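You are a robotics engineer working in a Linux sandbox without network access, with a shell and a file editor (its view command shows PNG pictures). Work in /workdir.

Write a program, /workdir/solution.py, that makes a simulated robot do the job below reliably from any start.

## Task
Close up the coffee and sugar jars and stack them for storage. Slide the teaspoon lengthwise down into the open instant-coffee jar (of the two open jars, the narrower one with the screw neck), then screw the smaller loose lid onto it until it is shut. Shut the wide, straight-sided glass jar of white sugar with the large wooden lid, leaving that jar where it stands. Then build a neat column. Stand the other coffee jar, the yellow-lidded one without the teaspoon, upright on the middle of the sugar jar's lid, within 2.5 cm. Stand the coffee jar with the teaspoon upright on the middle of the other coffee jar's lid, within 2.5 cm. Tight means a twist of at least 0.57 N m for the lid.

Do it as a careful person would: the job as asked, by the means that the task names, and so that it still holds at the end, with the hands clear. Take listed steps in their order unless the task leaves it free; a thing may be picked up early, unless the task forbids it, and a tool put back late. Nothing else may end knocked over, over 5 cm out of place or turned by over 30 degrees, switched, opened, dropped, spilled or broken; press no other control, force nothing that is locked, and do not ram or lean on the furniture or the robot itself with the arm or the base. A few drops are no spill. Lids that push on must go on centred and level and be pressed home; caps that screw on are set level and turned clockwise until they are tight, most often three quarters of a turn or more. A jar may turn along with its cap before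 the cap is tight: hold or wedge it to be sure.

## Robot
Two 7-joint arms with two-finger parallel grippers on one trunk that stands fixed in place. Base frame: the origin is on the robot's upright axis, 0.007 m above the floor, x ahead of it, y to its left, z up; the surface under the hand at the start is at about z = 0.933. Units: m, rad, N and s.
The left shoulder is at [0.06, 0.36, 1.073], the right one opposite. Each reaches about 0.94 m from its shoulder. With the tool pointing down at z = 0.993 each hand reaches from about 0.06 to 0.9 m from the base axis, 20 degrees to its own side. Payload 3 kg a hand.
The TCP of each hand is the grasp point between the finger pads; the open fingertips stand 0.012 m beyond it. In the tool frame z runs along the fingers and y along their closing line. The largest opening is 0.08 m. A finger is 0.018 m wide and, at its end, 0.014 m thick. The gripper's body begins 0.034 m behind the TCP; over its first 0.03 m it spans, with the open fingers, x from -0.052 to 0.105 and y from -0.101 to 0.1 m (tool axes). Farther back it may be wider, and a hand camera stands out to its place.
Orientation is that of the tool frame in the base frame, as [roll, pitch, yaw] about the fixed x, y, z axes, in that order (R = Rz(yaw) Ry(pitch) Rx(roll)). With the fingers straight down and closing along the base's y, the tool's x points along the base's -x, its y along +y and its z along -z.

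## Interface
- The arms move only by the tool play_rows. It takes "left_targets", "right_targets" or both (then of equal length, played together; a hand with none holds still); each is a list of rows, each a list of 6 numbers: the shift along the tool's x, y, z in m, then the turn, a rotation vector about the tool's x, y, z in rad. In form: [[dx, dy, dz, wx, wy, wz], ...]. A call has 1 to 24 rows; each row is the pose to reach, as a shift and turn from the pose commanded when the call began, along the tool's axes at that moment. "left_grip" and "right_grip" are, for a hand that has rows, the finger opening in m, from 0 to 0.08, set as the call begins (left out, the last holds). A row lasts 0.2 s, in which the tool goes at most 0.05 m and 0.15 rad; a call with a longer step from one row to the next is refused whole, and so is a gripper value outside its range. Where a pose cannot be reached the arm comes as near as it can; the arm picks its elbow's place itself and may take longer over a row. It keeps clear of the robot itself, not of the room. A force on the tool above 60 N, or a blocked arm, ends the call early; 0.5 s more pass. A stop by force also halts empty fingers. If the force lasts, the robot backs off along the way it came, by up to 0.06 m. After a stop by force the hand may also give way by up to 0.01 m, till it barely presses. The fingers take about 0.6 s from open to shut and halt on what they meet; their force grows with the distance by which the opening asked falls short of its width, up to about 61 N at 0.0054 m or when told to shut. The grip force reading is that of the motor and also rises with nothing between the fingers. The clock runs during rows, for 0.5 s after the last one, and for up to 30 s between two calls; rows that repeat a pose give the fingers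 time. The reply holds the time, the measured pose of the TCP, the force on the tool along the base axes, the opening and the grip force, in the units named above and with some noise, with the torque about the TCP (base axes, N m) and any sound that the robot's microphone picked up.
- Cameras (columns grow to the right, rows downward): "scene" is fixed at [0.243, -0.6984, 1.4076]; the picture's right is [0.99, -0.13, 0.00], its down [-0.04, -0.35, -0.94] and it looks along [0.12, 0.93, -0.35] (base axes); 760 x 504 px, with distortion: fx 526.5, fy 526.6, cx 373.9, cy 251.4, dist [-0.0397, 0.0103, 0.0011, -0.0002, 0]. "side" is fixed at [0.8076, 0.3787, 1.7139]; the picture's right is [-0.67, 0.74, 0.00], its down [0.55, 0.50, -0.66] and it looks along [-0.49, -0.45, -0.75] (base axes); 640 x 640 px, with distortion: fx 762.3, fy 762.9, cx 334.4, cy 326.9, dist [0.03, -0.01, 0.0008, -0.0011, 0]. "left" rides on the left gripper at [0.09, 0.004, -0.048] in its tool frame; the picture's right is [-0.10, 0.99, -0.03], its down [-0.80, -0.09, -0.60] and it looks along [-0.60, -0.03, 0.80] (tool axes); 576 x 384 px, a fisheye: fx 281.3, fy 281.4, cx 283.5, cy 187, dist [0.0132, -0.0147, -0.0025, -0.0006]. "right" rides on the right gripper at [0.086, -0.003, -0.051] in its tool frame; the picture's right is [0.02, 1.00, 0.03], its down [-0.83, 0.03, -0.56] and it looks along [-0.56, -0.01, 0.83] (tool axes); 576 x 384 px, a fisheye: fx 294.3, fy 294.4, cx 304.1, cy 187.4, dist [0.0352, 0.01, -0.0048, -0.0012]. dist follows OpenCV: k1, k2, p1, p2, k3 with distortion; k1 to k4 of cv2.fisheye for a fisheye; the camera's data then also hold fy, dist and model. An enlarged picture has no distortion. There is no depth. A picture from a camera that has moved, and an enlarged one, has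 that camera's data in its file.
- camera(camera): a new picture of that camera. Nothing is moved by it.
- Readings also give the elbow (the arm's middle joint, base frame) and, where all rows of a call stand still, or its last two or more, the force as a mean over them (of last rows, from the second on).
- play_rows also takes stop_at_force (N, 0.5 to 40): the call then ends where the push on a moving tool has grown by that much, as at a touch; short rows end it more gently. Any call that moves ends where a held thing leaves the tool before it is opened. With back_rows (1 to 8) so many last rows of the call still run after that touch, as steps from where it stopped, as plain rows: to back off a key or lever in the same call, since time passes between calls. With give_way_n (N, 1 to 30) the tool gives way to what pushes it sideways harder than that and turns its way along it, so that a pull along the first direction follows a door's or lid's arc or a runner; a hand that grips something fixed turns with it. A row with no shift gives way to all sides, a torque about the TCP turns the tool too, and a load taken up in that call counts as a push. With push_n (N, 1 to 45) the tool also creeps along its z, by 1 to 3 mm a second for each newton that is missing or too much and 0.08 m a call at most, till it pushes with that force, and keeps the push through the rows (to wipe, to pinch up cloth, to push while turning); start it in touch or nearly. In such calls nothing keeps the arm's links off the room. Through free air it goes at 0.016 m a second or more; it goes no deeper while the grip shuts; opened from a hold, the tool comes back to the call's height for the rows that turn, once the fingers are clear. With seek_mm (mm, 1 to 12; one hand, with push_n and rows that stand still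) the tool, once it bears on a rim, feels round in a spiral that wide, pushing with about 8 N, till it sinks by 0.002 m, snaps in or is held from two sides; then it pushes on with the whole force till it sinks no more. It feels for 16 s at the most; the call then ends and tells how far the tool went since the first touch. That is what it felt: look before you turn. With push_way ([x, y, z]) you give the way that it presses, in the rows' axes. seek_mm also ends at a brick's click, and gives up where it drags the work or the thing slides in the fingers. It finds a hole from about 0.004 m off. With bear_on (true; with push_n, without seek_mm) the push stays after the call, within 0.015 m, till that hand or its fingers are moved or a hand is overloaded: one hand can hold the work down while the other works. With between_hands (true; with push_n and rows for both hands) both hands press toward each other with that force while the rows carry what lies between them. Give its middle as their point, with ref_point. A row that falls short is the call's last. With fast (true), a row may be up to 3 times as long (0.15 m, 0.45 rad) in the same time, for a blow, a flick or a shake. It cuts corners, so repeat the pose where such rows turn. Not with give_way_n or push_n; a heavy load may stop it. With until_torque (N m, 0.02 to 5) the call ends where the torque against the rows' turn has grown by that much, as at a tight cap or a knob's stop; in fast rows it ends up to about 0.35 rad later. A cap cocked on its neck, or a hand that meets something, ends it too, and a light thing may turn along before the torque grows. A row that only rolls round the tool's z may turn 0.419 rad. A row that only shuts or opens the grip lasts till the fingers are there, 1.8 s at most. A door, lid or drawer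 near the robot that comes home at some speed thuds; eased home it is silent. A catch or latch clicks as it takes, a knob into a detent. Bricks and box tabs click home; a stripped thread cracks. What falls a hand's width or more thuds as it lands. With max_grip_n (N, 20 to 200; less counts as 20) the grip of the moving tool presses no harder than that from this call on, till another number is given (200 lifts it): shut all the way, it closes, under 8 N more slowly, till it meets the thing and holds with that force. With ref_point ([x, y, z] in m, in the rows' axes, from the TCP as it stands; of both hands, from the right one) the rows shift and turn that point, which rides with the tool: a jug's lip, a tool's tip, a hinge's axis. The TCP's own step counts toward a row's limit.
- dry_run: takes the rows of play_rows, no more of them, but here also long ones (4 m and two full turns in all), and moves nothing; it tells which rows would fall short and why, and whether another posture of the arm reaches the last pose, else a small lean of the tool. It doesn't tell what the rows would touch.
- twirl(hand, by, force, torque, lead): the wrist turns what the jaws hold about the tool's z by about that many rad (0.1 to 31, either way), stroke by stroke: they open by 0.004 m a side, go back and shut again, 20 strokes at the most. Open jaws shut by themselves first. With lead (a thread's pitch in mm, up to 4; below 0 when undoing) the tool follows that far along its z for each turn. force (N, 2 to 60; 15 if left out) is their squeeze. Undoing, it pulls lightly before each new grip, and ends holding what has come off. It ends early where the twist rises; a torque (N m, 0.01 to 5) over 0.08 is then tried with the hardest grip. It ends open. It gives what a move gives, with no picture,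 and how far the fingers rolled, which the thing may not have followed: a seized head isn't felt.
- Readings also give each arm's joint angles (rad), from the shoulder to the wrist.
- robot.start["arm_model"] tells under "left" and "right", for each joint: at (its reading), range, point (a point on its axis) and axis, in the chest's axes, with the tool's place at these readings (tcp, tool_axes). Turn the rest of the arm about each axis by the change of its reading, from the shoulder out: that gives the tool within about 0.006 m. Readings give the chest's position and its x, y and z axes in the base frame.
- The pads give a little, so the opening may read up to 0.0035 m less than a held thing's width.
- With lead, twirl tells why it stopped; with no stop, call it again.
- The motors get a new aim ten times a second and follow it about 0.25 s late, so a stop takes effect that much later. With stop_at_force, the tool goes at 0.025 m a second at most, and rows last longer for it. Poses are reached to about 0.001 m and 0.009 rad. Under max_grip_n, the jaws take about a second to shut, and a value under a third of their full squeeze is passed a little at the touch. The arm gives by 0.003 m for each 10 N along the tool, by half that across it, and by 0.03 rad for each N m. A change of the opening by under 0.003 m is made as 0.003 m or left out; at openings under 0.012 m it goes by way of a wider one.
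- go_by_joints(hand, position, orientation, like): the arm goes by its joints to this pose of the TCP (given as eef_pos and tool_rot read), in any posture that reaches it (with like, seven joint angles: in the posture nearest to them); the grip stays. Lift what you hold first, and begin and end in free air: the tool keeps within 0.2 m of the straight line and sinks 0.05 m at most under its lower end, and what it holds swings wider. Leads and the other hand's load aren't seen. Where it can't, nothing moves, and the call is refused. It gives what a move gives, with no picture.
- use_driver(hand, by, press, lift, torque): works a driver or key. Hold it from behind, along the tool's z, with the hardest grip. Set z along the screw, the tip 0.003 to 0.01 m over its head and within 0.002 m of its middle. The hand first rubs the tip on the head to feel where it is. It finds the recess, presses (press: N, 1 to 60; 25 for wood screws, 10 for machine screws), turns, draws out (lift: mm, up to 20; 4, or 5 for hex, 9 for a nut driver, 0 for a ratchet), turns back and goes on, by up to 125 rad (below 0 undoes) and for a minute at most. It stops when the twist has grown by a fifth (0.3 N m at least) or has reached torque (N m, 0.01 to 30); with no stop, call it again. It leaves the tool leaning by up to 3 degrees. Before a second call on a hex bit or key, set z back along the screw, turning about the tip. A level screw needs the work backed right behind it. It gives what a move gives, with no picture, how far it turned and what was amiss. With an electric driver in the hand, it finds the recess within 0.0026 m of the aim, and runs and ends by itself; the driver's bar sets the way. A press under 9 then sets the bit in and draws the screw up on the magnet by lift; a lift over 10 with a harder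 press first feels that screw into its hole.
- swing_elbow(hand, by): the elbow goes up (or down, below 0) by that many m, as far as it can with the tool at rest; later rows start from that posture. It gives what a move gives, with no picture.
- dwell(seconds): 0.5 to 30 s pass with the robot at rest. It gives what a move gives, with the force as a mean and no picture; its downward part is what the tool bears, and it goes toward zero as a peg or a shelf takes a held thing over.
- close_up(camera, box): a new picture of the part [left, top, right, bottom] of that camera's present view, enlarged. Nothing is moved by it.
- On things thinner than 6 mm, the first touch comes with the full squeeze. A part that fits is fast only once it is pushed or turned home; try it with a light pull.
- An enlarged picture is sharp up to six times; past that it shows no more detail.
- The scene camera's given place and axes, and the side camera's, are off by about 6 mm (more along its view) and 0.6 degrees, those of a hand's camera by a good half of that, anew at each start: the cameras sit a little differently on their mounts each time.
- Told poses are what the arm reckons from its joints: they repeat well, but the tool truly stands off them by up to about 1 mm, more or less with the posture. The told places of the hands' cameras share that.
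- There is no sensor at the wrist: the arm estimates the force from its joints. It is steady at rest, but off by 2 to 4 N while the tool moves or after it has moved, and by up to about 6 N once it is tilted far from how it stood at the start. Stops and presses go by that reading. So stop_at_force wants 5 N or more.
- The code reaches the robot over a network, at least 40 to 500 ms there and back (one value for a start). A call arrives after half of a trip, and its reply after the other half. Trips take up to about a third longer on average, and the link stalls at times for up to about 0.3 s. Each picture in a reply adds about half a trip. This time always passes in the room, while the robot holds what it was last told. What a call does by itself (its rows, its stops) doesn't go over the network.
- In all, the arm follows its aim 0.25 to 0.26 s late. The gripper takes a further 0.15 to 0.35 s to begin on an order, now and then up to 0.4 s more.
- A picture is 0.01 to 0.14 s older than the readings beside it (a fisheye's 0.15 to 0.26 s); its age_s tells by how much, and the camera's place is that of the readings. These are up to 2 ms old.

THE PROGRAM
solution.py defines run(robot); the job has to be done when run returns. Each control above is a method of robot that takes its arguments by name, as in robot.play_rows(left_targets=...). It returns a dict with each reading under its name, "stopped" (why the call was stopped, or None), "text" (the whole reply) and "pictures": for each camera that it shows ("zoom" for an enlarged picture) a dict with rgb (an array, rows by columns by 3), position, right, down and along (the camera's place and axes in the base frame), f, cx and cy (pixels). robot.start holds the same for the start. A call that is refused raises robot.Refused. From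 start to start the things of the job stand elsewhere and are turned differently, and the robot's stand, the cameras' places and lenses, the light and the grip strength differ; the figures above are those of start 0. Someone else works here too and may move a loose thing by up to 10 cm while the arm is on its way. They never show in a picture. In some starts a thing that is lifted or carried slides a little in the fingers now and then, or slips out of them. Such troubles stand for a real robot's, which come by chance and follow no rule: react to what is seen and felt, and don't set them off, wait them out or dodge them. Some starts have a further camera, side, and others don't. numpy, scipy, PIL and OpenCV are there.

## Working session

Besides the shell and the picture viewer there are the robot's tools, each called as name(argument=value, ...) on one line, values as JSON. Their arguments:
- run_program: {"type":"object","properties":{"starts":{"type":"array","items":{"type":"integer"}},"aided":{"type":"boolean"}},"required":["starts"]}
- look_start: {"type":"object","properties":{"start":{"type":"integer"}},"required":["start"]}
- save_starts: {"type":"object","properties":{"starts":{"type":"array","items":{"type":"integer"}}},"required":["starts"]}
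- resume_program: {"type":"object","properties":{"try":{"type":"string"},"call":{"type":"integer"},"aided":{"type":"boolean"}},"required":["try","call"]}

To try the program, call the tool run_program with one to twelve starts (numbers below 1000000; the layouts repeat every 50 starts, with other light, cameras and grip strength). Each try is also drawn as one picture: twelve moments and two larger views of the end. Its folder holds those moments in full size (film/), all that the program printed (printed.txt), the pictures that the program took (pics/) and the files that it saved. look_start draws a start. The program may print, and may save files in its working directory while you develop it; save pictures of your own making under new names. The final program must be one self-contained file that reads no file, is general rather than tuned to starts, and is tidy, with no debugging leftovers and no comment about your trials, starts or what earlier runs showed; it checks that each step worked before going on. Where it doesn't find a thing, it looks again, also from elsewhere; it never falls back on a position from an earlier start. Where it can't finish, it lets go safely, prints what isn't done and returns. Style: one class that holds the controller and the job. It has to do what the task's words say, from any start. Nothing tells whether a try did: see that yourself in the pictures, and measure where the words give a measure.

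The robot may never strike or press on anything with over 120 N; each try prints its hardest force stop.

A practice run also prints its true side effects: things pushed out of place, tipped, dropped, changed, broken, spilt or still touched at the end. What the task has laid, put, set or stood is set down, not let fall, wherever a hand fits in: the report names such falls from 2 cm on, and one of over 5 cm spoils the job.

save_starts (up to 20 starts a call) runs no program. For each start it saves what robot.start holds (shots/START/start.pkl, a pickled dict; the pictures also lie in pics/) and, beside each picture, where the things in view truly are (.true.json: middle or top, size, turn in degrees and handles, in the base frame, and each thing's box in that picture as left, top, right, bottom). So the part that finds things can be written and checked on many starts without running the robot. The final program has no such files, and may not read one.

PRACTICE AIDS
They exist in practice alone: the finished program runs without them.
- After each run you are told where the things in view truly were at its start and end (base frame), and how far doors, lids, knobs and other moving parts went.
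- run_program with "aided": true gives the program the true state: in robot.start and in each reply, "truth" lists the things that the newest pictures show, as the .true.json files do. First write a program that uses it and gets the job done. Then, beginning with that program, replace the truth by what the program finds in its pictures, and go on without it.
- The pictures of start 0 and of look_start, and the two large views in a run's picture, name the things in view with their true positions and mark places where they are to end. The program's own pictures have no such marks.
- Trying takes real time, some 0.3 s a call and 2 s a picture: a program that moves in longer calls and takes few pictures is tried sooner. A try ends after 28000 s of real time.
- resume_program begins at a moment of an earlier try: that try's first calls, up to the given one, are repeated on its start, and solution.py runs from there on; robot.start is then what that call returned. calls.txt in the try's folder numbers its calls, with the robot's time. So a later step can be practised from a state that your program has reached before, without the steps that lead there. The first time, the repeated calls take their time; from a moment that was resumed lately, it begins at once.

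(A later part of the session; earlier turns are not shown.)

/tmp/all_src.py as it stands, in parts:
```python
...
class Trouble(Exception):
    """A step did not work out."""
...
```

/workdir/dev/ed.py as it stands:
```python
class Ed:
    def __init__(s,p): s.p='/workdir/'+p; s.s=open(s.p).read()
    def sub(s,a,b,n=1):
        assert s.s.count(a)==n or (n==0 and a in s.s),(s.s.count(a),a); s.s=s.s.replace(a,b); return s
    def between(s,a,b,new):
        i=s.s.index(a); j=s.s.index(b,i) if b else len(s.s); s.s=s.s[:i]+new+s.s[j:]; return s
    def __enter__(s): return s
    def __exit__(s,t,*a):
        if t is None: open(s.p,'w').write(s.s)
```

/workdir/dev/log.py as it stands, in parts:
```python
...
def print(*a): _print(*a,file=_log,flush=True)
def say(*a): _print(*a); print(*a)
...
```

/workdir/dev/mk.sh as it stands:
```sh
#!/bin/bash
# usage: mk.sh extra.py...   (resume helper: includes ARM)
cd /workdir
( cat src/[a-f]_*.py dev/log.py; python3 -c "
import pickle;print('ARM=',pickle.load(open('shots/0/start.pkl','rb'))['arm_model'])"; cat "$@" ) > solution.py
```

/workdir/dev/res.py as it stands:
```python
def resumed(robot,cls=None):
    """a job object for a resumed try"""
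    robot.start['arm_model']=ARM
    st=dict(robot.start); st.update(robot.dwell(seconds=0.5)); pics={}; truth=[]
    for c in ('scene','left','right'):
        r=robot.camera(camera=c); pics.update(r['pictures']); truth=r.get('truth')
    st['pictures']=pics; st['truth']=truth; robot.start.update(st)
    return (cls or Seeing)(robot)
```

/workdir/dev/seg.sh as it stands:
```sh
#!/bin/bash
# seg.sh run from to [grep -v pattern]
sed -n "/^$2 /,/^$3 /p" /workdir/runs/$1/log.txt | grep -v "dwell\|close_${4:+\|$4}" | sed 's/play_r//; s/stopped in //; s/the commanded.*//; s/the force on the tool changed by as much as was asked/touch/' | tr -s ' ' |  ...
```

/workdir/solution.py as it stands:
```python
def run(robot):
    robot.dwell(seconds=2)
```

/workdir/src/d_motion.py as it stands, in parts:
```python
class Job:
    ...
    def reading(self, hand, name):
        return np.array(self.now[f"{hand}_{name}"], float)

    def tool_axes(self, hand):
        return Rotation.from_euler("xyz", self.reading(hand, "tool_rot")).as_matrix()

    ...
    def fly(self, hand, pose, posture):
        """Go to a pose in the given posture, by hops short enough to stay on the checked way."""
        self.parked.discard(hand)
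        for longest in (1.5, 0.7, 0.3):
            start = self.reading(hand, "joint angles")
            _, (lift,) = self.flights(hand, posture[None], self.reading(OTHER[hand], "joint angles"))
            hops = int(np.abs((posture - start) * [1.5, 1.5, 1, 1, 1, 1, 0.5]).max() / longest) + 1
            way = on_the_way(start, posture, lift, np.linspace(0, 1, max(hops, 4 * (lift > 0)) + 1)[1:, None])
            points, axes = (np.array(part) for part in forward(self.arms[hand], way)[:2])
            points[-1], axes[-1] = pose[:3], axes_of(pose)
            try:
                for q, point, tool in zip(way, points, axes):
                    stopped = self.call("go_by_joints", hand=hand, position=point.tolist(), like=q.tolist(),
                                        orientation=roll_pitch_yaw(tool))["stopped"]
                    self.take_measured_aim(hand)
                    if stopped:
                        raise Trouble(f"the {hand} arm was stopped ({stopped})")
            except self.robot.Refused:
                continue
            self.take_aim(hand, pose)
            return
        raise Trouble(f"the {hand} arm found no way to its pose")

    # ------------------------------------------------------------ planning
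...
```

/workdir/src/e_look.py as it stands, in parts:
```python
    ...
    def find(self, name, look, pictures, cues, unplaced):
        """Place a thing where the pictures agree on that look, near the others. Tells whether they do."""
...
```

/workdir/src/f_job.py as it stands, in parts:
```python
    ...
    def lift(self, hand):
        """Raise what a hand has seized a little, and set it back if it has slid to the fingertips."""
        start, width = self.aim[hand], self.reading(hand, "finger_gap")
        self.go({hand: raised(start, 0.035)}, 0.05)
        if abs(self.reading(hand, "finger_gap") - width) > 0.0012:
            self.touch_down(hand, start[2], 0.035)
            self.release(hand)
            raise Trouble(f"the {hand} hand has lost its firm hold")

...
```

```bash
cd /workdir; cat > dev/t_gap.py <<'E'
# gap reading against the true slide of a held jar or cap
import re,glob,numpy as np
rows=[]
for f in sorted(glob.glob('runs/03[5-9]_*/log.txt')+glob.glob('runs/04*_*/log.txt')):
    L=open(f).read().split('\n'); prev={}
    for i,l in enumerate(L):
        m=re.match(r'(\d+) \d+s play_r ([lr]) \[([^\]]*)\] h\S+ t(\S+) F\[([^\]]*)\] Tz \S+ g (\S+)',l)
        if not m: continue
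        h=m[2]; p=np.array(m[3].split(),float); g=float(m[6]); F=np.array(m[5].split(),float)
        if h in prev:
            p0,g0,F0=prev[h]
            if 0.06<g0<0.07 and abs(p[2]-p0[2]-0.035)<0.002 and np.hypot(*(p-p0)[:2])<0.002:
                rows.append((round((g-g0)*1e4),f[5:16],m[1],m[4],round(F[2]-F0[2],1),' '.join(x[x.find('~'):x.find('[')]+x[x.find(' in '):] for x in L[i+1:i+4] if '~' in x and ' in ' in x and 'spoon' not in x)))
        prev[h]=(p,g,F)
import collections
print(collections.Counter(r[0] for r in rows))
for r in rows:
    if abs(r[0])>=2: print(r)
E
python3 dev/t_gap.py
```

```text
Counter({0: 47, -99: 1, -3: 1, -11: 1, -1: 1, -2: 1})
(-99, '040_start27', '140', '0', np.float64(-1.0), '~ jar  in l [ -1.  -0. 105.] ~ cap  in l [-1. -1. 33.]')
(-3, '040_start29', '420', '80', np.float64(-4.7), '~ jar  in l [-69.   1.  19.] ~ cap  in l [ 2. -0.  7.]')
(-11, '040_start30', '279', '25', np.float64(-5.6), '~ full  in r [-37.  -0.  84.]')
(-2, '040_start38', '285', '80', np.float64(-4.9), '~ jar  in l [-69.  -0.  18.] ~ cap  in l [2. 1. 6.]')
```

```bash
cd /workdir; python3 - <<'E'
import sys; sys.path.insert(0,'dev')
from ed import Ed
with Ed('src/f_job.py') as e: e.sub('- width) > 0.0012:','- width) > 0.0006:')
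E
cat > dev/r10.py <<'E'
def run(robot):
    j=resumed(robot)
    say(j.reading('left','joint angles'), j.reading('right','joint angles'), j.reading('right','eef_pos'))
    say([a['range'] for a in ARM['left']['joints']] if 'joints' in ARM['left'] else ARM['left'].keys())
    P=np.array([0.4790844016784282, 0.016619929842583876, 1.354992895214227]); R=Rotation.from_euler('xyz',[0,-1.2481317742872458,0.5235987755982985]).as_matrix()
    A=j.tool_axes('left'); d=(P-j.reading('left','eef_pos'))@A; w=Rotation.from_matrix(A.T@R).as_rotvec()
    rows=[(np.r_[d,w]*s).tolist() for s in np.linspace(0,1,7)[1:]]
    say(robot.dry_run(left_targets=rows)['text'][:600])
    r=robot.play_rows(left_targets=rows); say(r['stopped'],r['left_joint angles'],r['left_eef_pos'])
E
dev/mk.sh dev/seeing.py dev/res.py dev/r10.py; cat src/b_arm.py
```

```text
# ---------------------------------------------------------------- arm model

def arm_from(model, chest):
    axes = np.array(model["axis"], float)
    axes /= np.linalg.norm(axes, axis=1, keepdims=True)
    return {"at": np.array(model["at"]), "range": np.array(model["range"]), "axes": axes,
            "skew": np.array([np.cross(np.eye(3), axis) for axis in axes]),
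            "points": np.array(model["point"]) + chest, "tcp": np.array(model["tcp"]) + chest,
            "tool": Rotation.from_matrix(np.array(model["tool_axes"]).T).as_matrix()}


def forward(arm, q):
    """TCP, tool axes, joint points and joint axes for each row of joint angles."""
    turn, shift = np.broadcast_to(np.eye(3), (len(q), 3, 3)), np.zeros((len(q), 3))
    points, axes = [], []
    for angle, point, axis, skew in zip((q - arm["at"]).T, arm["points"], arm["axes"], arm["skew"]):
        points.append(turn @ point + shift)
        axes.append(turn @ axis)
        angle = angle[:, None, None]
        turn = turn @ (np.eye(3) + np.sin(angle) * skew + (1 - np.cos(angle)) * (skew @ skew))
        shift = points[-1] - turn @ point
    return turn @ arm["tcp"] + shift, turn @ arm["tool"], np.stack(points, 1), np.stack(axes, 1)


def inverse(arm, q, poses, rounds, relax=0.0):
    """Least-change joint angles for the poses, and the error that is left."""
    want = axes_of(poses)
    low, high = arm["range"].T
    for left in range(rounds, -1, -1):
        tcp, tool, points, axes = forward(arm, q)
        error = np.hstack([poses[:, :3] - tcp, 0.5 * np.cross(tool, want, axis=1).sum(2)])
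        if not left:
            return q, np.linalg.norm(error * [1, 1, 1, 0.2, 0.2, 0.2], axis=1)
        jac_t = np.concatenate([np.cross(axes, tcp[:, None] - points), axes], 2)
        jac = jac_t.transpose(0, 2, 1)
        ease = -relax * ((2 * q - low - high) / (high - low))[..., None] ** 7
        step = (ease + jac_t @ np.linalg.solve(jac @ jac_t + 1e-4 * np.eye(6),
                                               error[..., None] - jac @ ease))[..., 0]
        step /= np.maximum(1, np.abs(step).max(1, keepdims=True) / 0.4)
        q = np.clip(q + step, low, high)


def first_posture(arm, poses, swivel):
    """Elbow-up joint angles for the poses, with the elbow swung sideways by about swivel."""
    hand = np.sign(arm["axes"][0, 2])
    wrist = poses[:, :3] - 0.2 * axes_of(poses)[:, :, 2] - arm["points"][0]
    bearing = np.arctan2(wrist[:, 1], wrist[:, 0])
    q = np.tile([0, -0.1, 0, 1.7, 0, 1.6, 0], (len(poses), 1))
    q[:, 0], q[:, 2] = hand * bearing - swivel, swivel
    middle = arm["range"][6].mean()
    q[:, 6] = middle + wrap(hand * (bearing + np.pi - poses[:, 3]) - middle)
    q, _ = inverse(arm, np.clip(q, *arm["range"].T), poses, 14, relax=0.5)
    return inverse(arm, q, poses, 2)


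def on_the_way(start, end, lift, share):
    """The posture at that share of the way from start to end, the shoulder lifting in between."""
    return start + share * (end - start) - lift * np.minimum(1, 2 - np.abs(4 * share - 2)) * np.eye(7)[1]


def arm_balls(arm, q, gap):
    """Centres and radii of balls that cover fingers (the first four), hand and arm."""
    tcp, tool, points, axes = forward(arm, q)
    fingers = [(0, s * (gap / 2 + out), z, r) for s in (1, -1)
               for out, z, r in ((0.006, 0.002, 0.011), (0.014, -0.022, 0.014))]
    local = np.vstack([fingers, HAND_BALLS])
    shoulder, upper, elbow, wrist = points[:, 0], points[:, 2], points[:, 3], points[:, 4]
    fore = axes[:, 4] * np.sign(np.sum(axes[:, 4] * (wrist - elbow), 1, keepdims=True))
    links = [(shoulder + f * (upper - shoulder), 0.075) for f in (0.5, 0.8)]
    links += [(elbow, 0.10), (wrist, 0.06)]
    links += [(wrist - d * fore, 0.065) for d in (0.2, 0.27, 0.33)]
    links += [(wrist - d * fore + s * axes[:, 5], 0.055) for d in (0, 0.1) for s in (-0.06, 0.06)]
    centres = tcp[:, None] + local[:, :3] @ tool.transpose(0, 2, 1)
    return (np.concatenate([centres, np.stack([c for c, _ in links], 1)], 1),
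            np.r_[local[:, 3], [r for _, r in links]])


def strain(arm, q):
    """How awkward postures are: near a joint's end, stretched, or with the shoulder's bulge toward the table."""
    spare = np.minimum(q - arm["range"][:, 0], np.r_[SHOULDER_LIMIT, arm["range"][1:, 1]] - q).min(1)
    return (np.maximum(0, 1 - spare / 0.35) ** 2 * 6 + HOPELESS * ((spare < 0.02) | (q[:, 3] < 0.62))
            + np.maximum(0, (0.95 - q[:, 3]) / 0.35) ** 2 * 3)


def post_clearance(centres, radii, posts):
    """Least distance of each set of balls from upright cylinders (x, y, radius, top)."""
    least = np.full(len(centres), 1.0)
    for x, y, radius, top in posts:
        out = np.maximum(np.hypot(centres[..., 0] - x, centres[..., 1] - y) - radius, 0)
        least = np.minimum(least, (np.hypot(out, np.maximum(centres[..., 2] - top, 0)) - radii).min(1))
    return least


def ball_clearance(centres, radii, others, other_radii):
    """Least distance between each set of balls and another set."""
    apart = np.linalg.norm(centres[:, :, None] - others[:, None], axis=-1)
    return (apart - radii[:, None] - other_radii).min((1, 2))


def crowding(clearance, comfortable=0.04):
    """The cost of passing something at that distance."""
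    return 10 * np.maximum(0, 1 - clearance / comfortable) ** 2 + HOPELESS * (clearance < 0.004)
```

resume_program(try="040_start29", call=56, aided=true)

```text
start 29: the program ran to its end; ended at 103 s after 6 calls; force stops 0; side effects: teaspoon is still touched; picture: runs/043_start29/film.png
truly, at the start (base frame, m): teaspoon middle [0.297, 0.029, 0.952], turned -8.0 degrees; coffee jar top [0.269, 0.121, 0.948], turned -54.0 degrees; coffee jar middle [0.269, 0.121, 1.026], turned -54.0 degrees; glass storage jar middle [0.498, -0.097, 1.026], turned 128.0 degrees; coffee jar middle [0.553, 0.094, 1.026], turned -45.0 degrees; lid middle [0.331, -0.099, 0.957], turned -82.0 degrees; lid middle [0.553, 0.094, 1.098], turned -45.0 degrees; lid middle [0.515, 0.287, 0.957], turned -94.0 degrees
truly, at the end (base frame, m): teaspoon middle [0.476, 0.015, 1.342], turned 30.0 degrees; coffee jar top [0.269, 0.121, 0.948], turned -54.0 degrees; coffee jar middle [0.269, 0.121, 1.026], turned -54.0 degrees; glass storage jar middle [0.498, -0.097, 1.026], turned 128.0 degrees; coffee jar middle [0.553, 0.094, 1.026], turned -45.0 degrees; lid middle [0.331, -0.099, 0.957], turned -82.0 degrees; lid middle [0.553, 0.094, 1.098], turned -45.0 degrees; enamel mug middle [0.37, -0.481, 0.984], turned -70.0 degrees
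truly, parts that move: spray bottle trigger turns from 0 (shut) to 20 (open) degrees: -0 at the start, -0 to -0 on the way, -0 at the end
[0.33  0.253 0.084 1.449 1.447 2.358 1.398] [-0.415 -0.525 -0.012  1.731 -0.005  1.932  0.072] [ 0.3603 -0.5     1.3945]
dict_keys(['at', 'range', 'point', 'axis', 'slides', 'tcp', 'tool_axes'])
every row is in reach
None [0.232, 0.337, 0.079, 1.555, 1.689, 2.344, 1.438] [0.4794, 0.0172, 1.3557]
```

```bash
cd /workdir; python3 - <<'E'
import sys; sys.path.insert(0,'dev')
from ed import Ed
with Ed('src/d_motion.py') as e: e.sub('''            return
        raise Trouble(f"the {hand} arm found no way to its pose")''','''            return
        self.shunned.append((hand, pose))
        raise Trouble(f"the {hand} arm found no way to its pose")''')
E
dev/mk.sh dev/seeing.py; python3 -c "import solution"
```

```text
(no output)
```

run_program(starts=[1,2,3,5,70,71,72,73,74,75,76,77], aided=true)

```text
start 1: the program ran to its end; ended at 840 s after 414 calls; force stops 0; side effects: none; picture: runs/044_start1/film.png
truly, at the start (base frame, m): teaspoon middle [0.31, -0.087, 0.944], turned -22.0 degrees; coffee jar top [0.374, 0.085, 0.941], turned -93.0 degrees; coffee jar middle [0.374, 0.085, 1.018], turned -93.0 degrees; glass storage jar middle [0.546, -0.233, 1.019], turned -1.0 degrees; coffee jar middle [0.543, -0.032, 1.018], turned -102.0 degrees; lid middle [0.323, -0.188, 0.95], turned -93.0 degrees; lid middle [0.543, -0.032, 1.09], turned -102.0 degrees; lid middle [0.556, 0.155, 0.95], turned -95.0 degrees
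truly, at the end (base frame, m): teaspoon middle [0.546, -0.229, 1.35], turned 98.0 degrees; coffee jar top [0.547, -0.232, 1.287], turned 5.0 degrees; coffee jar middle [0.547, -0.232, 1.364], turned 5.0 degrees; glass storage jar middle [0.546, -0.233, 1.019], turned -1.0 degrees; coffee jar middle [0.547, -0.234, 1.198], turned -102.0 degrees; lid middle [0.546, -0.233, 1.104], turned -94.0 degrees; lid middle [0.547, -0.234, 1.27], turned -102.0 degrees; spray bottle trigger middle [0.73, -0.533, 1.162], turned to -0.0 degrees (shut 0.0, open 20.0)
truly, parts that move: spray bottle trigger turns from 0 (shut) to 20 (open) degrees: -0 at the start, -0 to -0 on the way, -0 at the end
  slide 55 spoon r [-3. -0.  2.] tilt 67 h 0.33
Trouble 134 while tightening the cap: a move ended early (stopped in row 6 (left hand): the held thing left the tool; the commanded pose is now the measured one)
  drag 192 [ 0.32 -0.3 ]
Trouble 227 while shutting the sugar jar: a move ended early (out of reach)
Trouble 360 while standing the jar with the teaspoon on top: a move ended early (stopped in row 6 (right hand): the held thing left the tool; the commanded pose is now the measured one)
The job is done.
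END 414 caught True wood [0, 0, 85] full [1, -1, 94] jar [0, 2, 166] cap [1, 0, 72] spoon [-1, 3, -14] floor [204, 202]

start 2: the program ran to its end; ended at 683 s after 375 calls; force stops 0; side effects: none; picture: runs/044_start2/film.png
truly, at the start (base frame, m): teaspoon middle [0.346, -0.034, 0.947], turned 9.0 degrees; coffee jar top [0.311, 0.105, 0.944], turned 133.0 degrees; coffee jar middle [0.311, 0.105, 1.022], turned 133.0 degrees; glass storage jar middle [0.569, -0.115, 1.022], turned -86.0 degrees; coffee jar middle [0.527, 0.034, 1.022], turned 0.0 degrees; lid middle [0.343, -0.189, 0.953], turned -91.0 degrees; lid middle [0.527, 0.034, 1.094], turned 0.0 degrees; spray bottle trigger middle [0.797, -0.462, 1.165], turned to -0.0 degrees (shut 0.0, open 20.0); saucer middle [0.588, -0.311, 0.951], turned -55.0 degrees
truly, at the end (base frame, m): teaspoon middle [0.567, -0.113, 1.353], turned 156.0 degrees; coffee jar top [0.57, -0.113, 1.29], turned 123.0 degrees; coffee jar middle [0.571, -0.113, 1.367], turned 123.0 degrees; glass storage jar middle [0.569, -0.115, 1.022], turned -86.0 degrees; coffee jar middle [0.567, -0.113, 1.201], turned -2.0 degrees; lid middle [0.569, -0.115, 1.107], turned -91.0 degrees; lid middle [0.567, -0.113, 1.273], turned -2.0 degrees; enamel mug middle [0.382, -0.554, 0.98], turned -128.0 degrees; lid middle [0.571, -0.112, 1.439], turned 8.0 degrees
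truly, parts that move: spray bottle trigger turns from 0 (shut) to 20 (open) degrees: -0 at the start, -0 to -0 on the way, -0 at the end
  drag 185 [ 0.38 -0.14]
Trouble 326 while standing the jar with the teaspoon on top: a move ended early (stopped in row 6 (left hand): the held thing left the tool; the commanded pose is now the measured one)
The job is done.
END 375 caught True wood [0, 0, 85] full [-2, 2, 94] jar [4, 0, 166] cap [0, 1, 72] spoon [-4, 0, -14] floor [142, 143]

start 3: the program ran to its end; ended at 616 s after 330 calls; force stops 0; side effects: none; picture: runs/044_start3/film.png
truly, at the start (base frame, m): teaspoon middle [0.399, 0.013, 0.951], turned 131.0 degrees; coffee jar top [0.316, 0.193, 0.948], turned -125.0 degrees; coffee jar middle [0.316, 0.193, 1.026], turned -125.0 degrees; glass storage jar middle [0.545, -0.123, 1.026], turned 121.0 degrees; coffee jar middle [0.715, 0.198, 1.026], turned -164.0 degrees; lid middle [0.423, -0.189, 0.957], turned -89.0 degrees; lid middle [0.715, 0.198, 1.098], turned -164.0 degrees; lid middle [0.595, 0.204, 0.957], turned -81.0 degrees
truly, at the end (base frame, m): teaspoon middle [0.547, -0.126, 1.357], turned -51.0 degrees; coffee jar top [0.545, -0.124, 1.294], turned -141.0 degrees; coffee jar middle [0.545, -0.124, 1.371], turned -141.0 degrees; glass storage jar middle [0.546, -0.123, 1.026], turned 121.0 degrees; coffee jar middle [0.545, -0.123, 1.205], turned -164.0 degrees; lid middle [0.546, -0.123, 1.111], turned -88.0 degrees; lid middle [0.545, -0.123, 1.277], turned -164.0 degrees; lid middle [0.545, -0.124, 1.443], turned 17.0 degrees; enamel mug middle [0.495, -0.487, 0.984], turned -98.0 degrees
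truly, parts that move: spray bottle trigger turns from 0 (shut) to 20 (open) degrees: -0 at the start, -0 to -0 on the way, -0 at the end
   271 heard: pop
The job is done.
END 330 caught True wood [0, 0, 85] full [-1, 0, 94] jar [0, -1, 166] cap [0, 0, 72] spoon [2, -2, -14] floor [223, 235]

start 5: the program ran to its end; ended at 870 s after 451 calls; force stops 0; side effects: none; picture: runs/044_start5/film.png
truly, at the start (base frame, m): teaspoon middle [0.322, 0.064, 0.949], turned -75.0 degrees; coffee jar top [0.407, 0.081, 0.946], turned 81.0 degrees; coffee jar middle [0.407, 0.081, 1.024], turned 81.0 degrees; glass storage jar middle [0.426, -0.167, 1.024], turned 22.0 degrees; coffee jar middle [0.543, -0.091, 1.024], turned -178.0 degrees; lid middle [0.289, -0.224, 0.955], turned -91.0 degrees; lid middle [0.543, -0.091, 1.096], turned -178.0 degrees; lid middle [0.519, 0.14, 0.955], turned -94.0 degrees
truly, at the end (base frame, m): teaspoon middle [0.423, -0.159, 1.355], turned 73.0 degrees; coffee jar top [0.423, -0.163, 1.292], turned 42.0 degrees; coffee jar middle [0.423, -0.163, 1.369], turned 42.0 degrees; glass storage jar middle [0.426, -0.167, 1.024], turned 22.0 degrees; coffee jar middle [0.428, -0.168, 1.203], turned -179.0 degrees; lid middle [0.426, -0.167, 1.109], turned -90.0 degrees; lid middle [0.428, -0.168, 1.275], turned -179.0 degrees; enamel mug middle [0.286, -0.548, 0.982], turned -41.0 degrees
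truly, parts that move: spray bottle trigger turns from 0 (shut) to 20 (open) degrees: -0 at the start, -0 to -0 on the way, -0 at the end
  shift 42 jar [0.34 0.4 ]
  drag 214 [ 0.3  -0.36]
Trouble 246 while shutting the sugar jar: a move ended early (out of reach)
Trouble 273 while shutting the sugar jar: a move ended early (out of reach)
  drag 293 [ 0.3 -0.3]
  slide 436 jar l [-1.  4.  0.] tilt 0 h 0.35
The job is done.
END 451 caught True wood [0, 0, 85] full [2, -1, 94] jar [-5, 5, 166] cap [0, 0, 72] spoon [0, 4, -14] floor [226, 200]

start 70: the program ran to its end; ended at 649 s after 332 calls; force stops 0; side effects: none; picture: runs/044_start70/film.png
truly, at the start (base frame, m): teaspoon middle [0.242, -0.017, 0.941], turned 61.0 degrees; coffee jar top [0.313, 0.112, 0.938], turned -84.0 degrees; coffee jar middle [0.313, 0.112, 1.016], turned -84.0 degrees; glass storage jar middle [0.343, -0.374, 1.016], turned -119.0 degrees; coffee jar middle [0.537, -0.023, 1.016], turned -6.0 degrees; lid middle [0.279, -0.161, 0.947], turned -99.0 degrees; lid middle [0.537, -0.023, 1.088], turned -6.0 degrees
truly, at the end (base frame, m): teaspoon middle [0.34, -0.369, 1.347], turned 159.0 degrees; coffee jar top [0.343, -0.372, 1.284], turned -138.0 degrees; coffee jar middle [0.343, -0.372, 1.362], turned -138.0 degrees; glass storage jar middle [0.343, -0.374, 1.016], turned -119.0 degrees; coffee jar middle [0.343, -0.373, 1.195], turned -8.0 degrees; lid middle [0.343, -0.374, 1.101], turned -96.0 degrees; lid middle [0.343, -0.373, 1.267], turned -8.0 degrees; lid middle [0.343, -0.372, 1.434], turned -86.0 degrees
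truly, parts that move: spray bottle trigger turns from 0 (shut) to 20 (open) degrees: -0 at the start, -0 to -0 on the way, -0 at the end
  drag 177 [ 0.32 -0.04]
The job is done.
END 332 caught True wood [0, 0, 85] full [0, 1, 94] jar [0, 1, 167] cap [0, 0, 72] spoon [-3, 3, -15] floor [95, 65]

start 71: the program ran to its end; ended at 604 s after 310 calls; force stops 0; side effects: none; picture: runs/044_start71/film.png
truly, at the start (base frame, m): teaspoon middle [0.398, -0.005, 0.954], turned 133.0 degrees; coffee jar top [0.433, 0.156, 0.951], turned 95.0 degrees; coffee jar middle [0.433, 0.156, 1.028], turned 95.0 degrees; glass storage jar middle [0.598, -0.022, 1.029], turned 17.0 degrees; coffee jar middle [0.718, 0.041, 1.028], turned -87.0 degrees; lid middle [0.464, -0.14, 0.959], turned -88.0 degrees; lid middle [0.718, 0.041, 1.1], turned -87.0 degrees
truly, at the end (base frame, m): teaspoon middle [0.601, -0.027, 1.36], turned -51.0 degrees; coffee jar top [0.6, -0.023, 1.297], turned 12.0 degrees; coffee jar middle [0.6, -0.023, 1.374], turned 12.0 degrees; glass storage jar middle [0.598, -0.022, 1.029], turned 17.0 degrees; coffee jar middle [0.599, -0.024, 1.208], turned -89.0 degrees; lid middle [0.598, -0.022, 1.113], turned -92.0 degrees; lid middle [0.599, -0.024, 1.28], turned -89.0 degrees; enamel mug middle [0.505, -0.472, 0.987], turned -118.0 degrees
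truly, parts that move: spray bottle trigger turns from 0 (shut) to 20 (open) degrees: -0 at the start, -0 to -0 on the way, -0 at the end
  slide 191 wood l [-2. -0. -3.] tilt 4 h 0.16
   293 heard: pop
The job is done.
END 310 caught True wood [0, 0, 84] full [1, -2, 95] jar [1, 1, 166] cap [0, 0, 72] spoon [1, -4, -14] floor [133, 133]

start 72: the program ran to its end; ended at 734 s after 375 calls; force stops 0; side effects: none; picture: runs/044_start72/film.png
truly, at the start (base frame, m): teaspoon middle [0.312, 0.149, 0.956], turned -13.0 degrees; coffee jar top [0.396, 0.245, 0.953], turned 8.0 degrees; coffee jar middle [0.396, 0.245, 1.03], turned 8.0 degrees; glass storage jar middle [0.483, -0.144, 1.031], turned 112.0 degrees; coffee jar middle [0.53, 0.004, 1.03], turned 13.0 degrees; lid middle [0.342, -0.178, 0.961], turned -82.0 degrees; lid middle [0.53, 0.004, 1.102], turned 13.0 degrees; lid middle [0.545, 0.218, 0.962], turned -84.0 degrees
truly, at the end (base frame, m): teaspoon middle [0.483, -0.141, 1.362], turned 29.0 degrees; coffee jar top [0.479, -0.142, 1.298], turned -58.0 degrees; coffee jar middle [0.479, -0.142, 1.376], turned -58.0 degrees; glass storage jar middle [0.483, -0.144, 1.031], turned 112.0 degrees; coffee jar middle [0.484, -0.144, 1.21], turned 14.0 degrees; lid middle [0.483, -0.144, 1.115], turned -83.0 degrees; lid middle [0.484, -0.144, 1.282], turned 14.0 degrees; lid middle [0.479, -0.142, 1.448], turned -25.0 degrees; enamel mug middle [0.362, -0.54, 0.989], turned -37.0 degrees
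truly, parts that move: spray bottle trigger turns from 0 (shut) to 20 (open) degrees: -0 at the start, -0 to -0 on the way, -0 at the end
  slide 53 spoon r [-4. -0.  1.] tilt 3 h 0.39
  moved 82 spoon [ 1. 15. -6.] yaw 7 tilt 67 hands [0.14, 0.94]
  shift 96 jar [0.32 0.34]
  drag 213 [ 0.36 -0.34]
  slide 257 wood l [-1.  0. -3.] tilt 6 h 0.15
The job is done.
END 375 caught True wood [0, 0, 84] full [1, 0, 95] jar [-5, 2, 166] cap [0, 0, 72] spoon [4, 1, -14] floor [130, 142]

start 73: the program ran to its end; ended at 668 s after 322 calls; force stops 0; side effects: none; picture: runs/044_start73/film.png
truly, at the start (base frame, m): teaspoon middle [0.261, 0.174, 0.942], turned -70.0 degrees; coffee jar top [0.289, 0.327, 0.939], turned 160.0 degrees; coffee jar middle [0.289, 0.327, 1.016], turned 160.0 degrees; glass storage jar middle [0.51, -0.108, 1.017], turned 153.0 degrees; coffee jar middle [0.467, 0.046, 1.016], turned -101.0 degrees; lid middle [0.298, -0.115, 0.948], turned -83.0 degrees; lid middle [0.467, 0.046, 1.088], turned -101.0 degrees; badly stained scouring sponge middle [0.634, 0.486, 0.955]; spray bottle trigger middle [0.746, -0.402, 1.16], turned to -0.0 degrees (shut 0.0, open 20.0); saucer middle [0.617, -0.283, 0.945], turned -35.0 degrees; lid middle [0.483, 0.273, 0.948], turned -88.0 degrees; lightly stained scouring sponge middle [0.642, 0.64, 0.955]
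truly, at the end (base frame, m): teaspoon middle [0.511, -0.104, 1.348], turned 106.0 degrees; coffee jar top [0.51, -0.108, 1.285], turned 142.0 degrees; coffee jar middle [0.51, -0.108, 1.363], turned 142.0 degrees; glass storage jar middle [0.51, -0.108, 1.017], turned 153.0 degrees; coffee jar middle [0.509, -0.108, 1.196], turned -102.0 degrees; lid middle [0.51, -0.108, 1.102], turned -82.0 degrees; lid middle [0.509, -0.108, 1.268], turned -102.0 degrees
truly, parts that move: spray bottle trigger turns from 0 (shut) to 20 (open) degrees: -0 at the start, -0 to -0 on the way, -0 at the end
  slide 84 spoon l [ 4. -1.  0.] tilt 105 h 0.28
   95 heard: thud
Trouble 95 while putting the teaspoon into the coffee jar: a move ended early (stopped in row 8 (left hand): the held thing left the tool; the commanded pose is now the measured one)
The job is done.
END 322 caught True wood [0, 0, 85] full [-1, 0, 94] jar [1, 0, 167] cap [0, 0, 72] spoon [1, 4, -15] floor [80, 127]

start 74: the program ran to its end; ended at 652 s after 352 calls; force stops 0; side effects: none; picture: runs/044_start74/film.png
truly, at the start (base frame, m): teaspoon middle [0.482, 0.115, 0.938], turned -56.0 degrees; coffee jar top [0.613, 0.112, 0.935], turned 86.0 degrees; coffee jar middle [0.613, 0.112, 1.013], turned 86.0 degrees; glass storage jar middle [0.651, -0.114, 1.013], turned -168.0 degrees; coffee jar middle [0.791, -0.03, 1.013], turned -100.0 degrees; lid middle [0.502, -0.164, 0.944], turned -90.0 degrees; lid middle [0.791, -0.03, 1.085], turned -100.0 degrees
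truly, at the end (base frame, m): teaspoon middle [0.651, -0.118, 1.344], turned -113.0 degrees; coffee jar top [0.651, -0.115, 1.281], turned -84.0 degrees; coffee jar middle [0.651, -0.115, 1.358], turned -84.0 degrees; glass storage jar middle [0.651, -0.114, 1.013], turned -168.0 degrees; coffee jar middle [0.652, -0.115, 1.192], turned -100.0 degrees; lid middle [0.651, -0.114, 1.098], turned -91.0 degrees; lid middle [0.652, -0.115, 1.264], turned -100.0 degrees; enamel mug middle [0.486, -0.596, 0.971], turned -107.0 degrees
truly, parts that move: spray bottle trigger turns from 0 (shut) to 20 (open) degrees: -0 at the start, -0 to -0 on the way, -0 at the end
The job is done.
END 352 caught True wood [0, 0, 85] full [1, -1, 94] jar [-1, 0, 166] cap [0, 0, 72] spoon [0, -3, -14] floor [148, 174]

start 75: the program ran to its end; ended at 760 s after 409 calls; force stops 0; side effects: none; picture: runs/044_start75/film.png
truly, at the start (base frame, m): teaspoon middle [0.278, 0.112, 0.939], turned 91.0 degrees; coffee jar top [0.381, 0.185, 0.936], turned 104.0 degrees; coffee jar middle [0.381, 0.185, 1.013], turned 104.0 degrees; glass storage jar middle [0.532, -0.15, 1.014], turned -3.0 degrees; coffee jar middle [0.533, 0.102, 1.013], turned -82.0 degrees; lid middle [0.298, -0.122, 0.945], turned -97.0 degrees; lid middle [0.533, 0.102, 1.085], turned -82.0 degrees; spray bottle trigger middle [0.722, -0.443, 1.157], turned to -0.0 degrees (shut 0.0, open 20.0); saucer middle [0.574, -0.303, 0.942], turned -100.0 degrees
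truly, at the end (base frame, m): teaspoon middle [0.535, -0.152, 1.345], turned -57.0 degrees; coffee jar top [0.532, -0.149, 1.282], turned -59.0 degrees; coffee jar middle [0.532, -0.149, 1.359], turned -59.0 degrees; glass storage jar middle [0.533, -0.15, 1.014], turned -3.0 degrees; coffee jar middle [0.533, -0.149, 1.193], turned -81.0 degrees; lid middle [0.533, -0.149, 1.099], turned -95.0 degrees; lid middle [0.533, -0.149, 1.265], turned -81.0 degrees; lid middle [0.532, -0.149, 1.431], turned 91.0 degrees; enamel mug middle [0.336, -0.433, 0.972], turned -88.0 degrees; spray bottle trigger middle [0.722, -0.443, 1.157], turned to -0.0 degrees (shut 0.0, open 20.0)
truly, parts that move: spray bottle trigger turns from 0 (shut) to 20 (open) degrees: -0 at the start, -0 to -0 on the way, -0 at the end
Trouble 53 while putting the teaspoon into the coffee jar: a move ended early (stopped in row 6 (left hand): the held thing left the tool; the commanded pose is now the measured one)
  survey 88 7 wo 0.39/0.09 ca 0.74/0.11 fu 0.72/0.04 su 0.47/0.30 ja 0.20/0.03 sp 0.95/0.30 []
  there? 100 spoon False [-2.2  1.8 31.4] q 0.20 true err 1.0 -0.0 15.3 yaw 1.7
  there? 112 spoon False [-2.3  2.6 14.3] q 0.19 true err 0.8 -0.3 15.1 yaw 3.4
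  there? 124 spoon False [-2.5  1.7  0. ] q 0.20 true err 0.7 -0.3 15.0 yaw 3.8
  slide 149 spoon l [ 0. -5.  4.] tilt 88 h 0.25
  slide 150 spoon l [-0. -4.  0.] tilt 86 h 0.25
  slide 156 spoon r [ 5. -1. -0.] tilt 89 h 0.29
  slide 171 spoon r [ 5. -0. -1.] tilt 87 h 0.02
  moved 173 spoon [  0. -13.  -2.] yaw -2 tilt 76 hands [0.57, 0.14]
The job is done.
END 409 caught True wood [0, 1, 85] full [0, 0, 94] jar [-1, 0, 166] cap [0, 0, 72] spoon [3, -3, -14] floor [154, 165]

start 76: the program ran to its end; ended at 1228 s after 535 calls; force stops 0; side effects: none; picture: runs/044_start76/film.png
truly, at the start (base frame, m): teaspoon middle [0.315, 0.104, 0.938], turned 77.0 degrees; coffee jar top [0.418, 0.167, 0.935], turned 108.0 degrees; coffee jar middle [0.418, 0.167, 1.012], turned 108.0 degrees; glass storage jar middle [0.374, -0.37, 1.013], turned 6.0 degrees; coffee jar middle [0.531, -0.009, 1.012], turned 57.0 degrees; lid middle [0.312, -0.197, 0.944], turned -94.0 degrees; lid middle [0.531, -0.009, 1.084], turned 57.0 degrees; lid middle [0.542, 0.14, 0.944], turned -96.0 degrees
truly, at the end (base frame, m): coffee jar middle [0.376, -0.374, 1.359], turned -69.0 degrees; glass storage jar middle [0.375, -0.37, 1.013], turned 6.0 degrees; coffee jar middle [0.375, -0.371, 1.192], turned 59.0 degrees; lid middle [0.375, -0.37, 1.098], turned -95.0 degrees; lid middle [0.375, -0.371, 1.264], turned 59.0 degrees; lid middle [0.376, -0.374, 1.431], turned 153.0 degrees; spray bottle trigger middle [0.731, -0.541, 1.156], turned to -0.0 degrees (shut 0.0, open 20.0); enamel mug middle [0.352, -0.557, 0.971], turned -118.0 degrees
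truly, parts that move: spray bottle trigger turns from 0 (shut) to 20 (open) degrees: -0 at the start, -0 to -0 on the way, -0 at the end
  shift 97 full [ 0.66 -0.12]
  drag 211 [ 0.4  -0.14]
  drag 236 [0.54 0.06]
Trouble 372 while standing the jar with the teaspoon on top: a move ended early (stopped in row 5 (right hand): the held thing left the tool; the commanded pose is now the measured one)
  survey 417 7 jafu 0.13/0.11 jafa 0.91/0.25 []
Trouble 432 while standing the jar with the teaspoon on top: a move ended early (stopped in row 12 (left hand): the held thing left the tool; the commanded pose is now the measured one)
  survey 477 7 jafu 0.11/0.11 jafa 0.92/0.18 []
The job is done.
END 535 caught True wood [0, 0, 85] full [0, -1, 94] jar [1, -3, 167] cap [0, 0, 72] spoon [0, -1, -15] floor [224, 229]

start 77: the program ran to its end; ended at 1084 s after 446 calls; force stops 0; side effects: coffee jar/cap was dropped, not set down; picture: runs/044_start77/film.png
truly, at the start (base frame, m): teaspoon middle [0.215, 0.151, 0.948], turned 126.0 degrees; coffee jar top [0.328, 0.12, 0.945], turned 102.0 degrees; coffee jar middle [0.328, 0.12, 1.023], turned 102.0 degrees; glass storage jar middle [0.448, -0.202, 1.023], turned -144.0 degrees; coffee jar middle [0.493, 0.096, 1.023], turned -142.0 degrees; lid middle [0.281, -0.189, 0.954], turned -85.0 degrees; lid middle [0.493, 0.096, 1.095], turned -142.0 degrees
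truly, at the end (base frame, m): coffee jar top [0.447, -0.203, 1.291], turned -58.0 degrees; coffee jar middle [0.447, -0.203, 1.369], turned -58.0 degrees; glass storage jar middle [0.448, -0.203, 1.023], turned -144.0 degrees; coffee jar middle [0.448, -0.203, 1.202], turned -146.0 degrees; lid middle [0.448, -0.203, 1.108], turned -85.0 degrees; lid middle [0.448, -0.203, 1.274], turned -146.0 degrees; enamel mug middle [0.4, -0.578, 0.981], turned -67.0 degrees; lid middle [0.447, -0.203, 1.441], turned -125.0 degrees
truly, parts that move: spray bottle trigger turns from 0 (shut) to 20 (open) degrees: -0 at the start, -0 to -0 on the way, -0 at the end
  slide 51 spoon r [ 3. -0.  3.] tilt 3 h 0.37
  shift 175 full [0.56 0.14]
   192 heard: thud, thud
Trouble 192 while shutting the sugar jar: a move ended early (stopped in row 8 (left hand): the held thing left the tool; the commanded pose is now the measured one)
  drag 207 [ 0.3  -0.36]
Trouble 241 while shutting the sugar jar: a move ended early (out of reach)
  survey 344 7 jafu 0.34/0.03 fu 0.03/0.01 fufa 0.97/0.15 []
The job is done.
END 446 caught True wood [0, 0, 85] full [0, 0, 94] jar [-1, 0, 167] cap [0, 0, 72] spoon [-3, 0, -15] floor [91, 109]
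```

```bash
cd /workdir; X="plan\|fit\|spoon\|~ cap\|Trouble"; dev/seg.sh 044_start1 133 135 "$X" | head -5; echo ..; dev/seg.sh 044_start1 358 361 "$X"| head -6; echo ..; dev/seg.sh 044_start2 324 327 "$X"| head -6; echo ..; dev/seg.sh 044_start76 369 373 "$X"| head -8; echo ..; dev/seg.sh 044_start76 428 433 "$X" | head -9; echo ..; dev/seg.sh 044_start77 188 194 "$X" | head -12
```

```text
133 254s l [0.3738 0.0841 1.0885] h-50 t0 F[-1.1 0. 0.3] Tz 0.17 g 0.0658 
 ~ jar [0.374 0.085 1.018] yaw 87 tilt 0 z [0.937 1.1 ] in l [-1. -1. 70.]
sunk 0.00029999999999996696
134 256s l [0.3735 0.0848 1.1235] h-50 t0 F[-0.5 1.7 -0.5] Tz 0.08 g 0.0557 STOP row 6 (left hand): the held thing left the tool; 
 ~ jar [0.37 0.087 1.018] yaw 87 tilt 0 z [0.937 1.1 ] in l [ -4. 1. 105.]
..
358 725s r [0.3587 0.277 1.0906] h60 t45 F[ 0.6 1.3 -0.6] Tz -0.03 g 0.0801 
359 726s r [0.3587 0.277 1.0905] h60 t45 F[ 0.5 1.4 -0.2] Tz -0.04 g 0.0644 
 ~ jar [0.361 0.28 1.018] yaw 47 tilt 0 z [0.937 1.1 ] in r [-49. 0. 54.]
360 728s r [0.3587 0.2771 1.1247] h60 t45 F[ 0.4 -0.1 -2.5] Tz -0.06 g 0.0546 STOP row 6 (right hand): the held thing left the tool; 
 ~ jar [0.357 0.281 1.018] yaw 45 tilt 0 z [0.937 1.1 ] in r [-73. -4. 77.]
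..
324 591s l [0.3604 0.3647 1.0914] h240 t80 F[ 1.9 -2.2 -1.8] Tz -0.33 g 0.0801 
325 593s l [0.3604 0.3648 1.0915] h240 t80 F[ 2.1 -2. -1.7] Tz -0.3 g 0.0644 
326 594s l [0.3601 0.3645 1.1269] h240 t80 F[ 1.2 -2.1 -4. ] Tz -0.64 g 0.0546 STOP row 6 (left hand): the held thing left the tool; 
 ~ jar [0.345 0.37 1.025] yaw 82 tilt 9 z [0.936 1.114] in l [-100. 16. 20.]
..
369 846s r [0.3794 0.1985 1.084 ] h30 t45 F[-0.9 0. 1.2] Tz -0.03 g 0.0796 
370 849s r [0.3795 0.1985 1.084 ] h30 t45 F[-0.8 -0.3 1.1] Tz -0.02 g 0.0645 
371 851s r [0.3797 0.1989 1.119 ] h30 t45 F[-0.9 1.5 -5.2] Tz -0.22 g 0.0645 
 ~ jar [0.383 0.201 1.047] yaw -4 tilt 0 z [0.966 1.129] in r [-48. -0. 54.]
372 853s r [0.3793 0.199 1.2062] h30 t45 F[-0.2 1.5 -0.3] Tz -0.1 g 0.0145 STOP row 5 (right hand): the held thing left the tool; 
 ~ jar [0.42 0.076 0.975] yaw 9 tilt 90 z [0.92 1.03]
..
428 979s l [0.5067 0.0232 1.0508] h460 t45 F[ 1.6 -1. 1.9] Tz 0.12 g 0.0795 
429 984s l [0.5067 0.0233 0.9713] h460 t45 F[1.7 0.6 1.3] Tz 0.11 g 0.0795 
430 986s l [0.5067 0.0233 0.9714] h460 t45 F[1.8 0.3 1.3] Tz 0.14 g 0.065 
 ~ jar [0.493 0.095 0.97 ] yaw -169 tilt 90 z [0.92 1.019] in l [51. -1. 53.]
431 989s l [0.5059 0.0297 1.0294] h460 t22 F[ 1.1 0.5 -3.3] Tz 0.15 g 0.0609 
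 ~ jar [0.494 0.092 0.99 ] yaw -165 tilt 74 z [0.92 1.059] in l [44. -1. 60.]
432 993s l [0.503 0.0453 1.0736] h460 t0 F[1. 1.1 0.3] Tz 0.14 g 0.0325 STOP row 12 (left hand): the held thing left the tool; 
 ~ jar [0.466 0.066 0.971] yaw -175 tilt 90 z [0.922 1.019]
..
 there? 188 full True [0.2 0. 0. ] q 0.72 true err -0.7 0.2 0.8
189 462s l [0.493 0.0962 1.0936] h210 t-0 F[ 0.8 -1. -0.1] Tz -0.09 g 0.0795 
190 464s l [0.493 0.0961 1.0937] h210 t-0 F[ 0.7 -1.1 -0.1] Tz -0.09 g 0.0655 
191 466s l [0.4923 0.0957 1.1291] h210 t-0 F[ 0.8 -0.4 -6.8] Tz -0.17 g 0.0655 
 ~ full [0.492 0.096 1.058] yaw -142 tilt 0 z [0.976 1.14 ] in l [ 0. 1. 71.]
 192 heard: thud, thud
192 469s l [0.4929 0.0954 1.3009] h210 t0 F[ 0.4 -1.4 -1.6] Tz -0.15 g 0.0555 STOP row 8 (left hand): the held thing left the tool; 
 ~ full [0.464 0.133 0.984] yaw -145 tilt 88 z [0.941 1.028]
 ~ full [0.46 0.135 0.981] yaw -145 tilt 90 z [0.938 1.025]
194 474s l [0.4926 0.0959 1.3604] h210 t0 F[ 0.6 0.5 -1.3] Tz -0.14 g 0.0 
```

```bash
cd /workdir; for a in "1 227" "5 246" "5 273" "77 241"; do set -- $a; grep -B12 "^$2 " runs/044_start$1/log.txt | grep "plan reach"; grep -B3 "^$2 " runs/044_start$1/log.txt | grep "^[0-9]" | tr -s ' ' | cut -c1-520; echo; done
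```

```text
  plan reach the wooden lid: best 1.46 ok 71/441 cpu 36
224 458s go_by_ l [0.6141 0.2145 1.3105] h172 t-14 F[ 0.1 -0.3 -0.5] Tz 0.11 g 0.0498 
225 460s go_by_ l [ 0.2769 -0.2437 1.2373] h130 t-28 F[-1.6 0. 0.2] Tz 0.1 g 0.0498 
226 462s play_r l [ 0.2761 -0.2437 1.2371] h130 t-28 F[-1.5 0.3 -0.2] Tz 0.13 g 0.0498 
227 465s play_r l [ 0.2751 -0.244 1.0426] h130 t-28 F[-2. 0.1 1.2] Tz 0.18 g 0.0498 | r [ 0.3645 -0.3496 1.0359] h310 t-28 F[0.9 0.8 1.2] Tz 0.06 g 0.0496 ['left hand out of reach, approached as far as the arm can: row 13 (row 13: the arm would meet the other arm; short by 0.006 m and 0.0 rad)']

  plan reach the wooden lid: best 0.99 ok 65/441 cpu 46
243 464s go_by_ l [0.5831 0.0067 1.2961] h174 t-17 F[ 0.2 1.4 -0.9] Tz -0.05 g 0.0798 
244 467s go_by_ l [ 0.2435 -0.3198 1.2427] h150 t-28 F[ 1. 0.1 -0.1] Tz -0.11 g 0.0798 
245 469s play_r l [ 0.2421 -0.32 1.2425] h150 t-28 F[0.8 0. 0. ] Tz -0.16 g 0.0497 
246 472s play_r l [ 0.2422 -0.3199 1.0436] h150 t-28 F[0.1 0.9 0.6] Tz -0.11 g 0.0497 | r [ 0.3614 -0.3889 1.0365] h330 t-28 F[-0.2 -0.1 0.8] Tz -0.24 g 0.05 ['left hand out of reach, approached as far as the arm can: row 14 (row 14: the arm would meet the other arm; short by 0.007 m and 0.0 rad)']

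  plan reach the wooden lid: best 2.99 ok 65/441 cpu 50
270 524s go_by_ l [0.5962 0.0196 1.2941] h53 t27 F[1.2 1.1 0.6] Tz -0.29 g 0.0497 
271 526s go_by_ l [ 0.242 -0.319 1.2421] h-30 t45 F[ 0.7 0.9 -0.6] Tz 0.0 g 0.0497 
272 528s play_r l [ 0.2413 -0.3202 1.2422] h-30 t45 F[ 1.1 0.7 -0.4] Tz -0.01 g 0.0497 
273 531s play_r l [ 0.2404 -0.32 1.0651] h-30 t45 F[ 1.5 -0.9 0.8] Tz -0.05 g 0.0497 | r [ 0.3623 -0.3903 1.0496] h150 t45 F[-2. -1.1 1.2] Tz -0.38 g 0.05 ['left hand out of reach, approached as far as the arm can: row 12 (row 12: the arm would meet the other arm; short by 0.015 m and 0.0 rad)']

  plan reach the wooden lid: best 4.20 ok 45/441 cpu 116
239 595s go_by_ l [ 0.2393 -0.3242 1.2422] h150 t-28 F[ 1.3 -0.3 -0.1] Tz -0.28 g 0.0503 
240 597s play_r l [ 0.24 -0.3253 1.2416] h150 t-28 F[ 0.9 0.6 -0.2] Tz -0.31 g 0.0503 
241 600s play_r l [ 0.2395 -0.3255 1.1188] h150 t-28 F[ 0.8 0.5 -0.3] Tz -0.05 g 0.0503 | r [ 0.3594 -0.3941 1.1051] h330 t-28 F[-0.3 0.5 -0.6] Tz -0.09 g 0.05 ['left hand out of reach, approached as far as the arm can: row 9 (row 9: the arm would meet the other arm; short by 0.014 m and 0.0 rad)']
```

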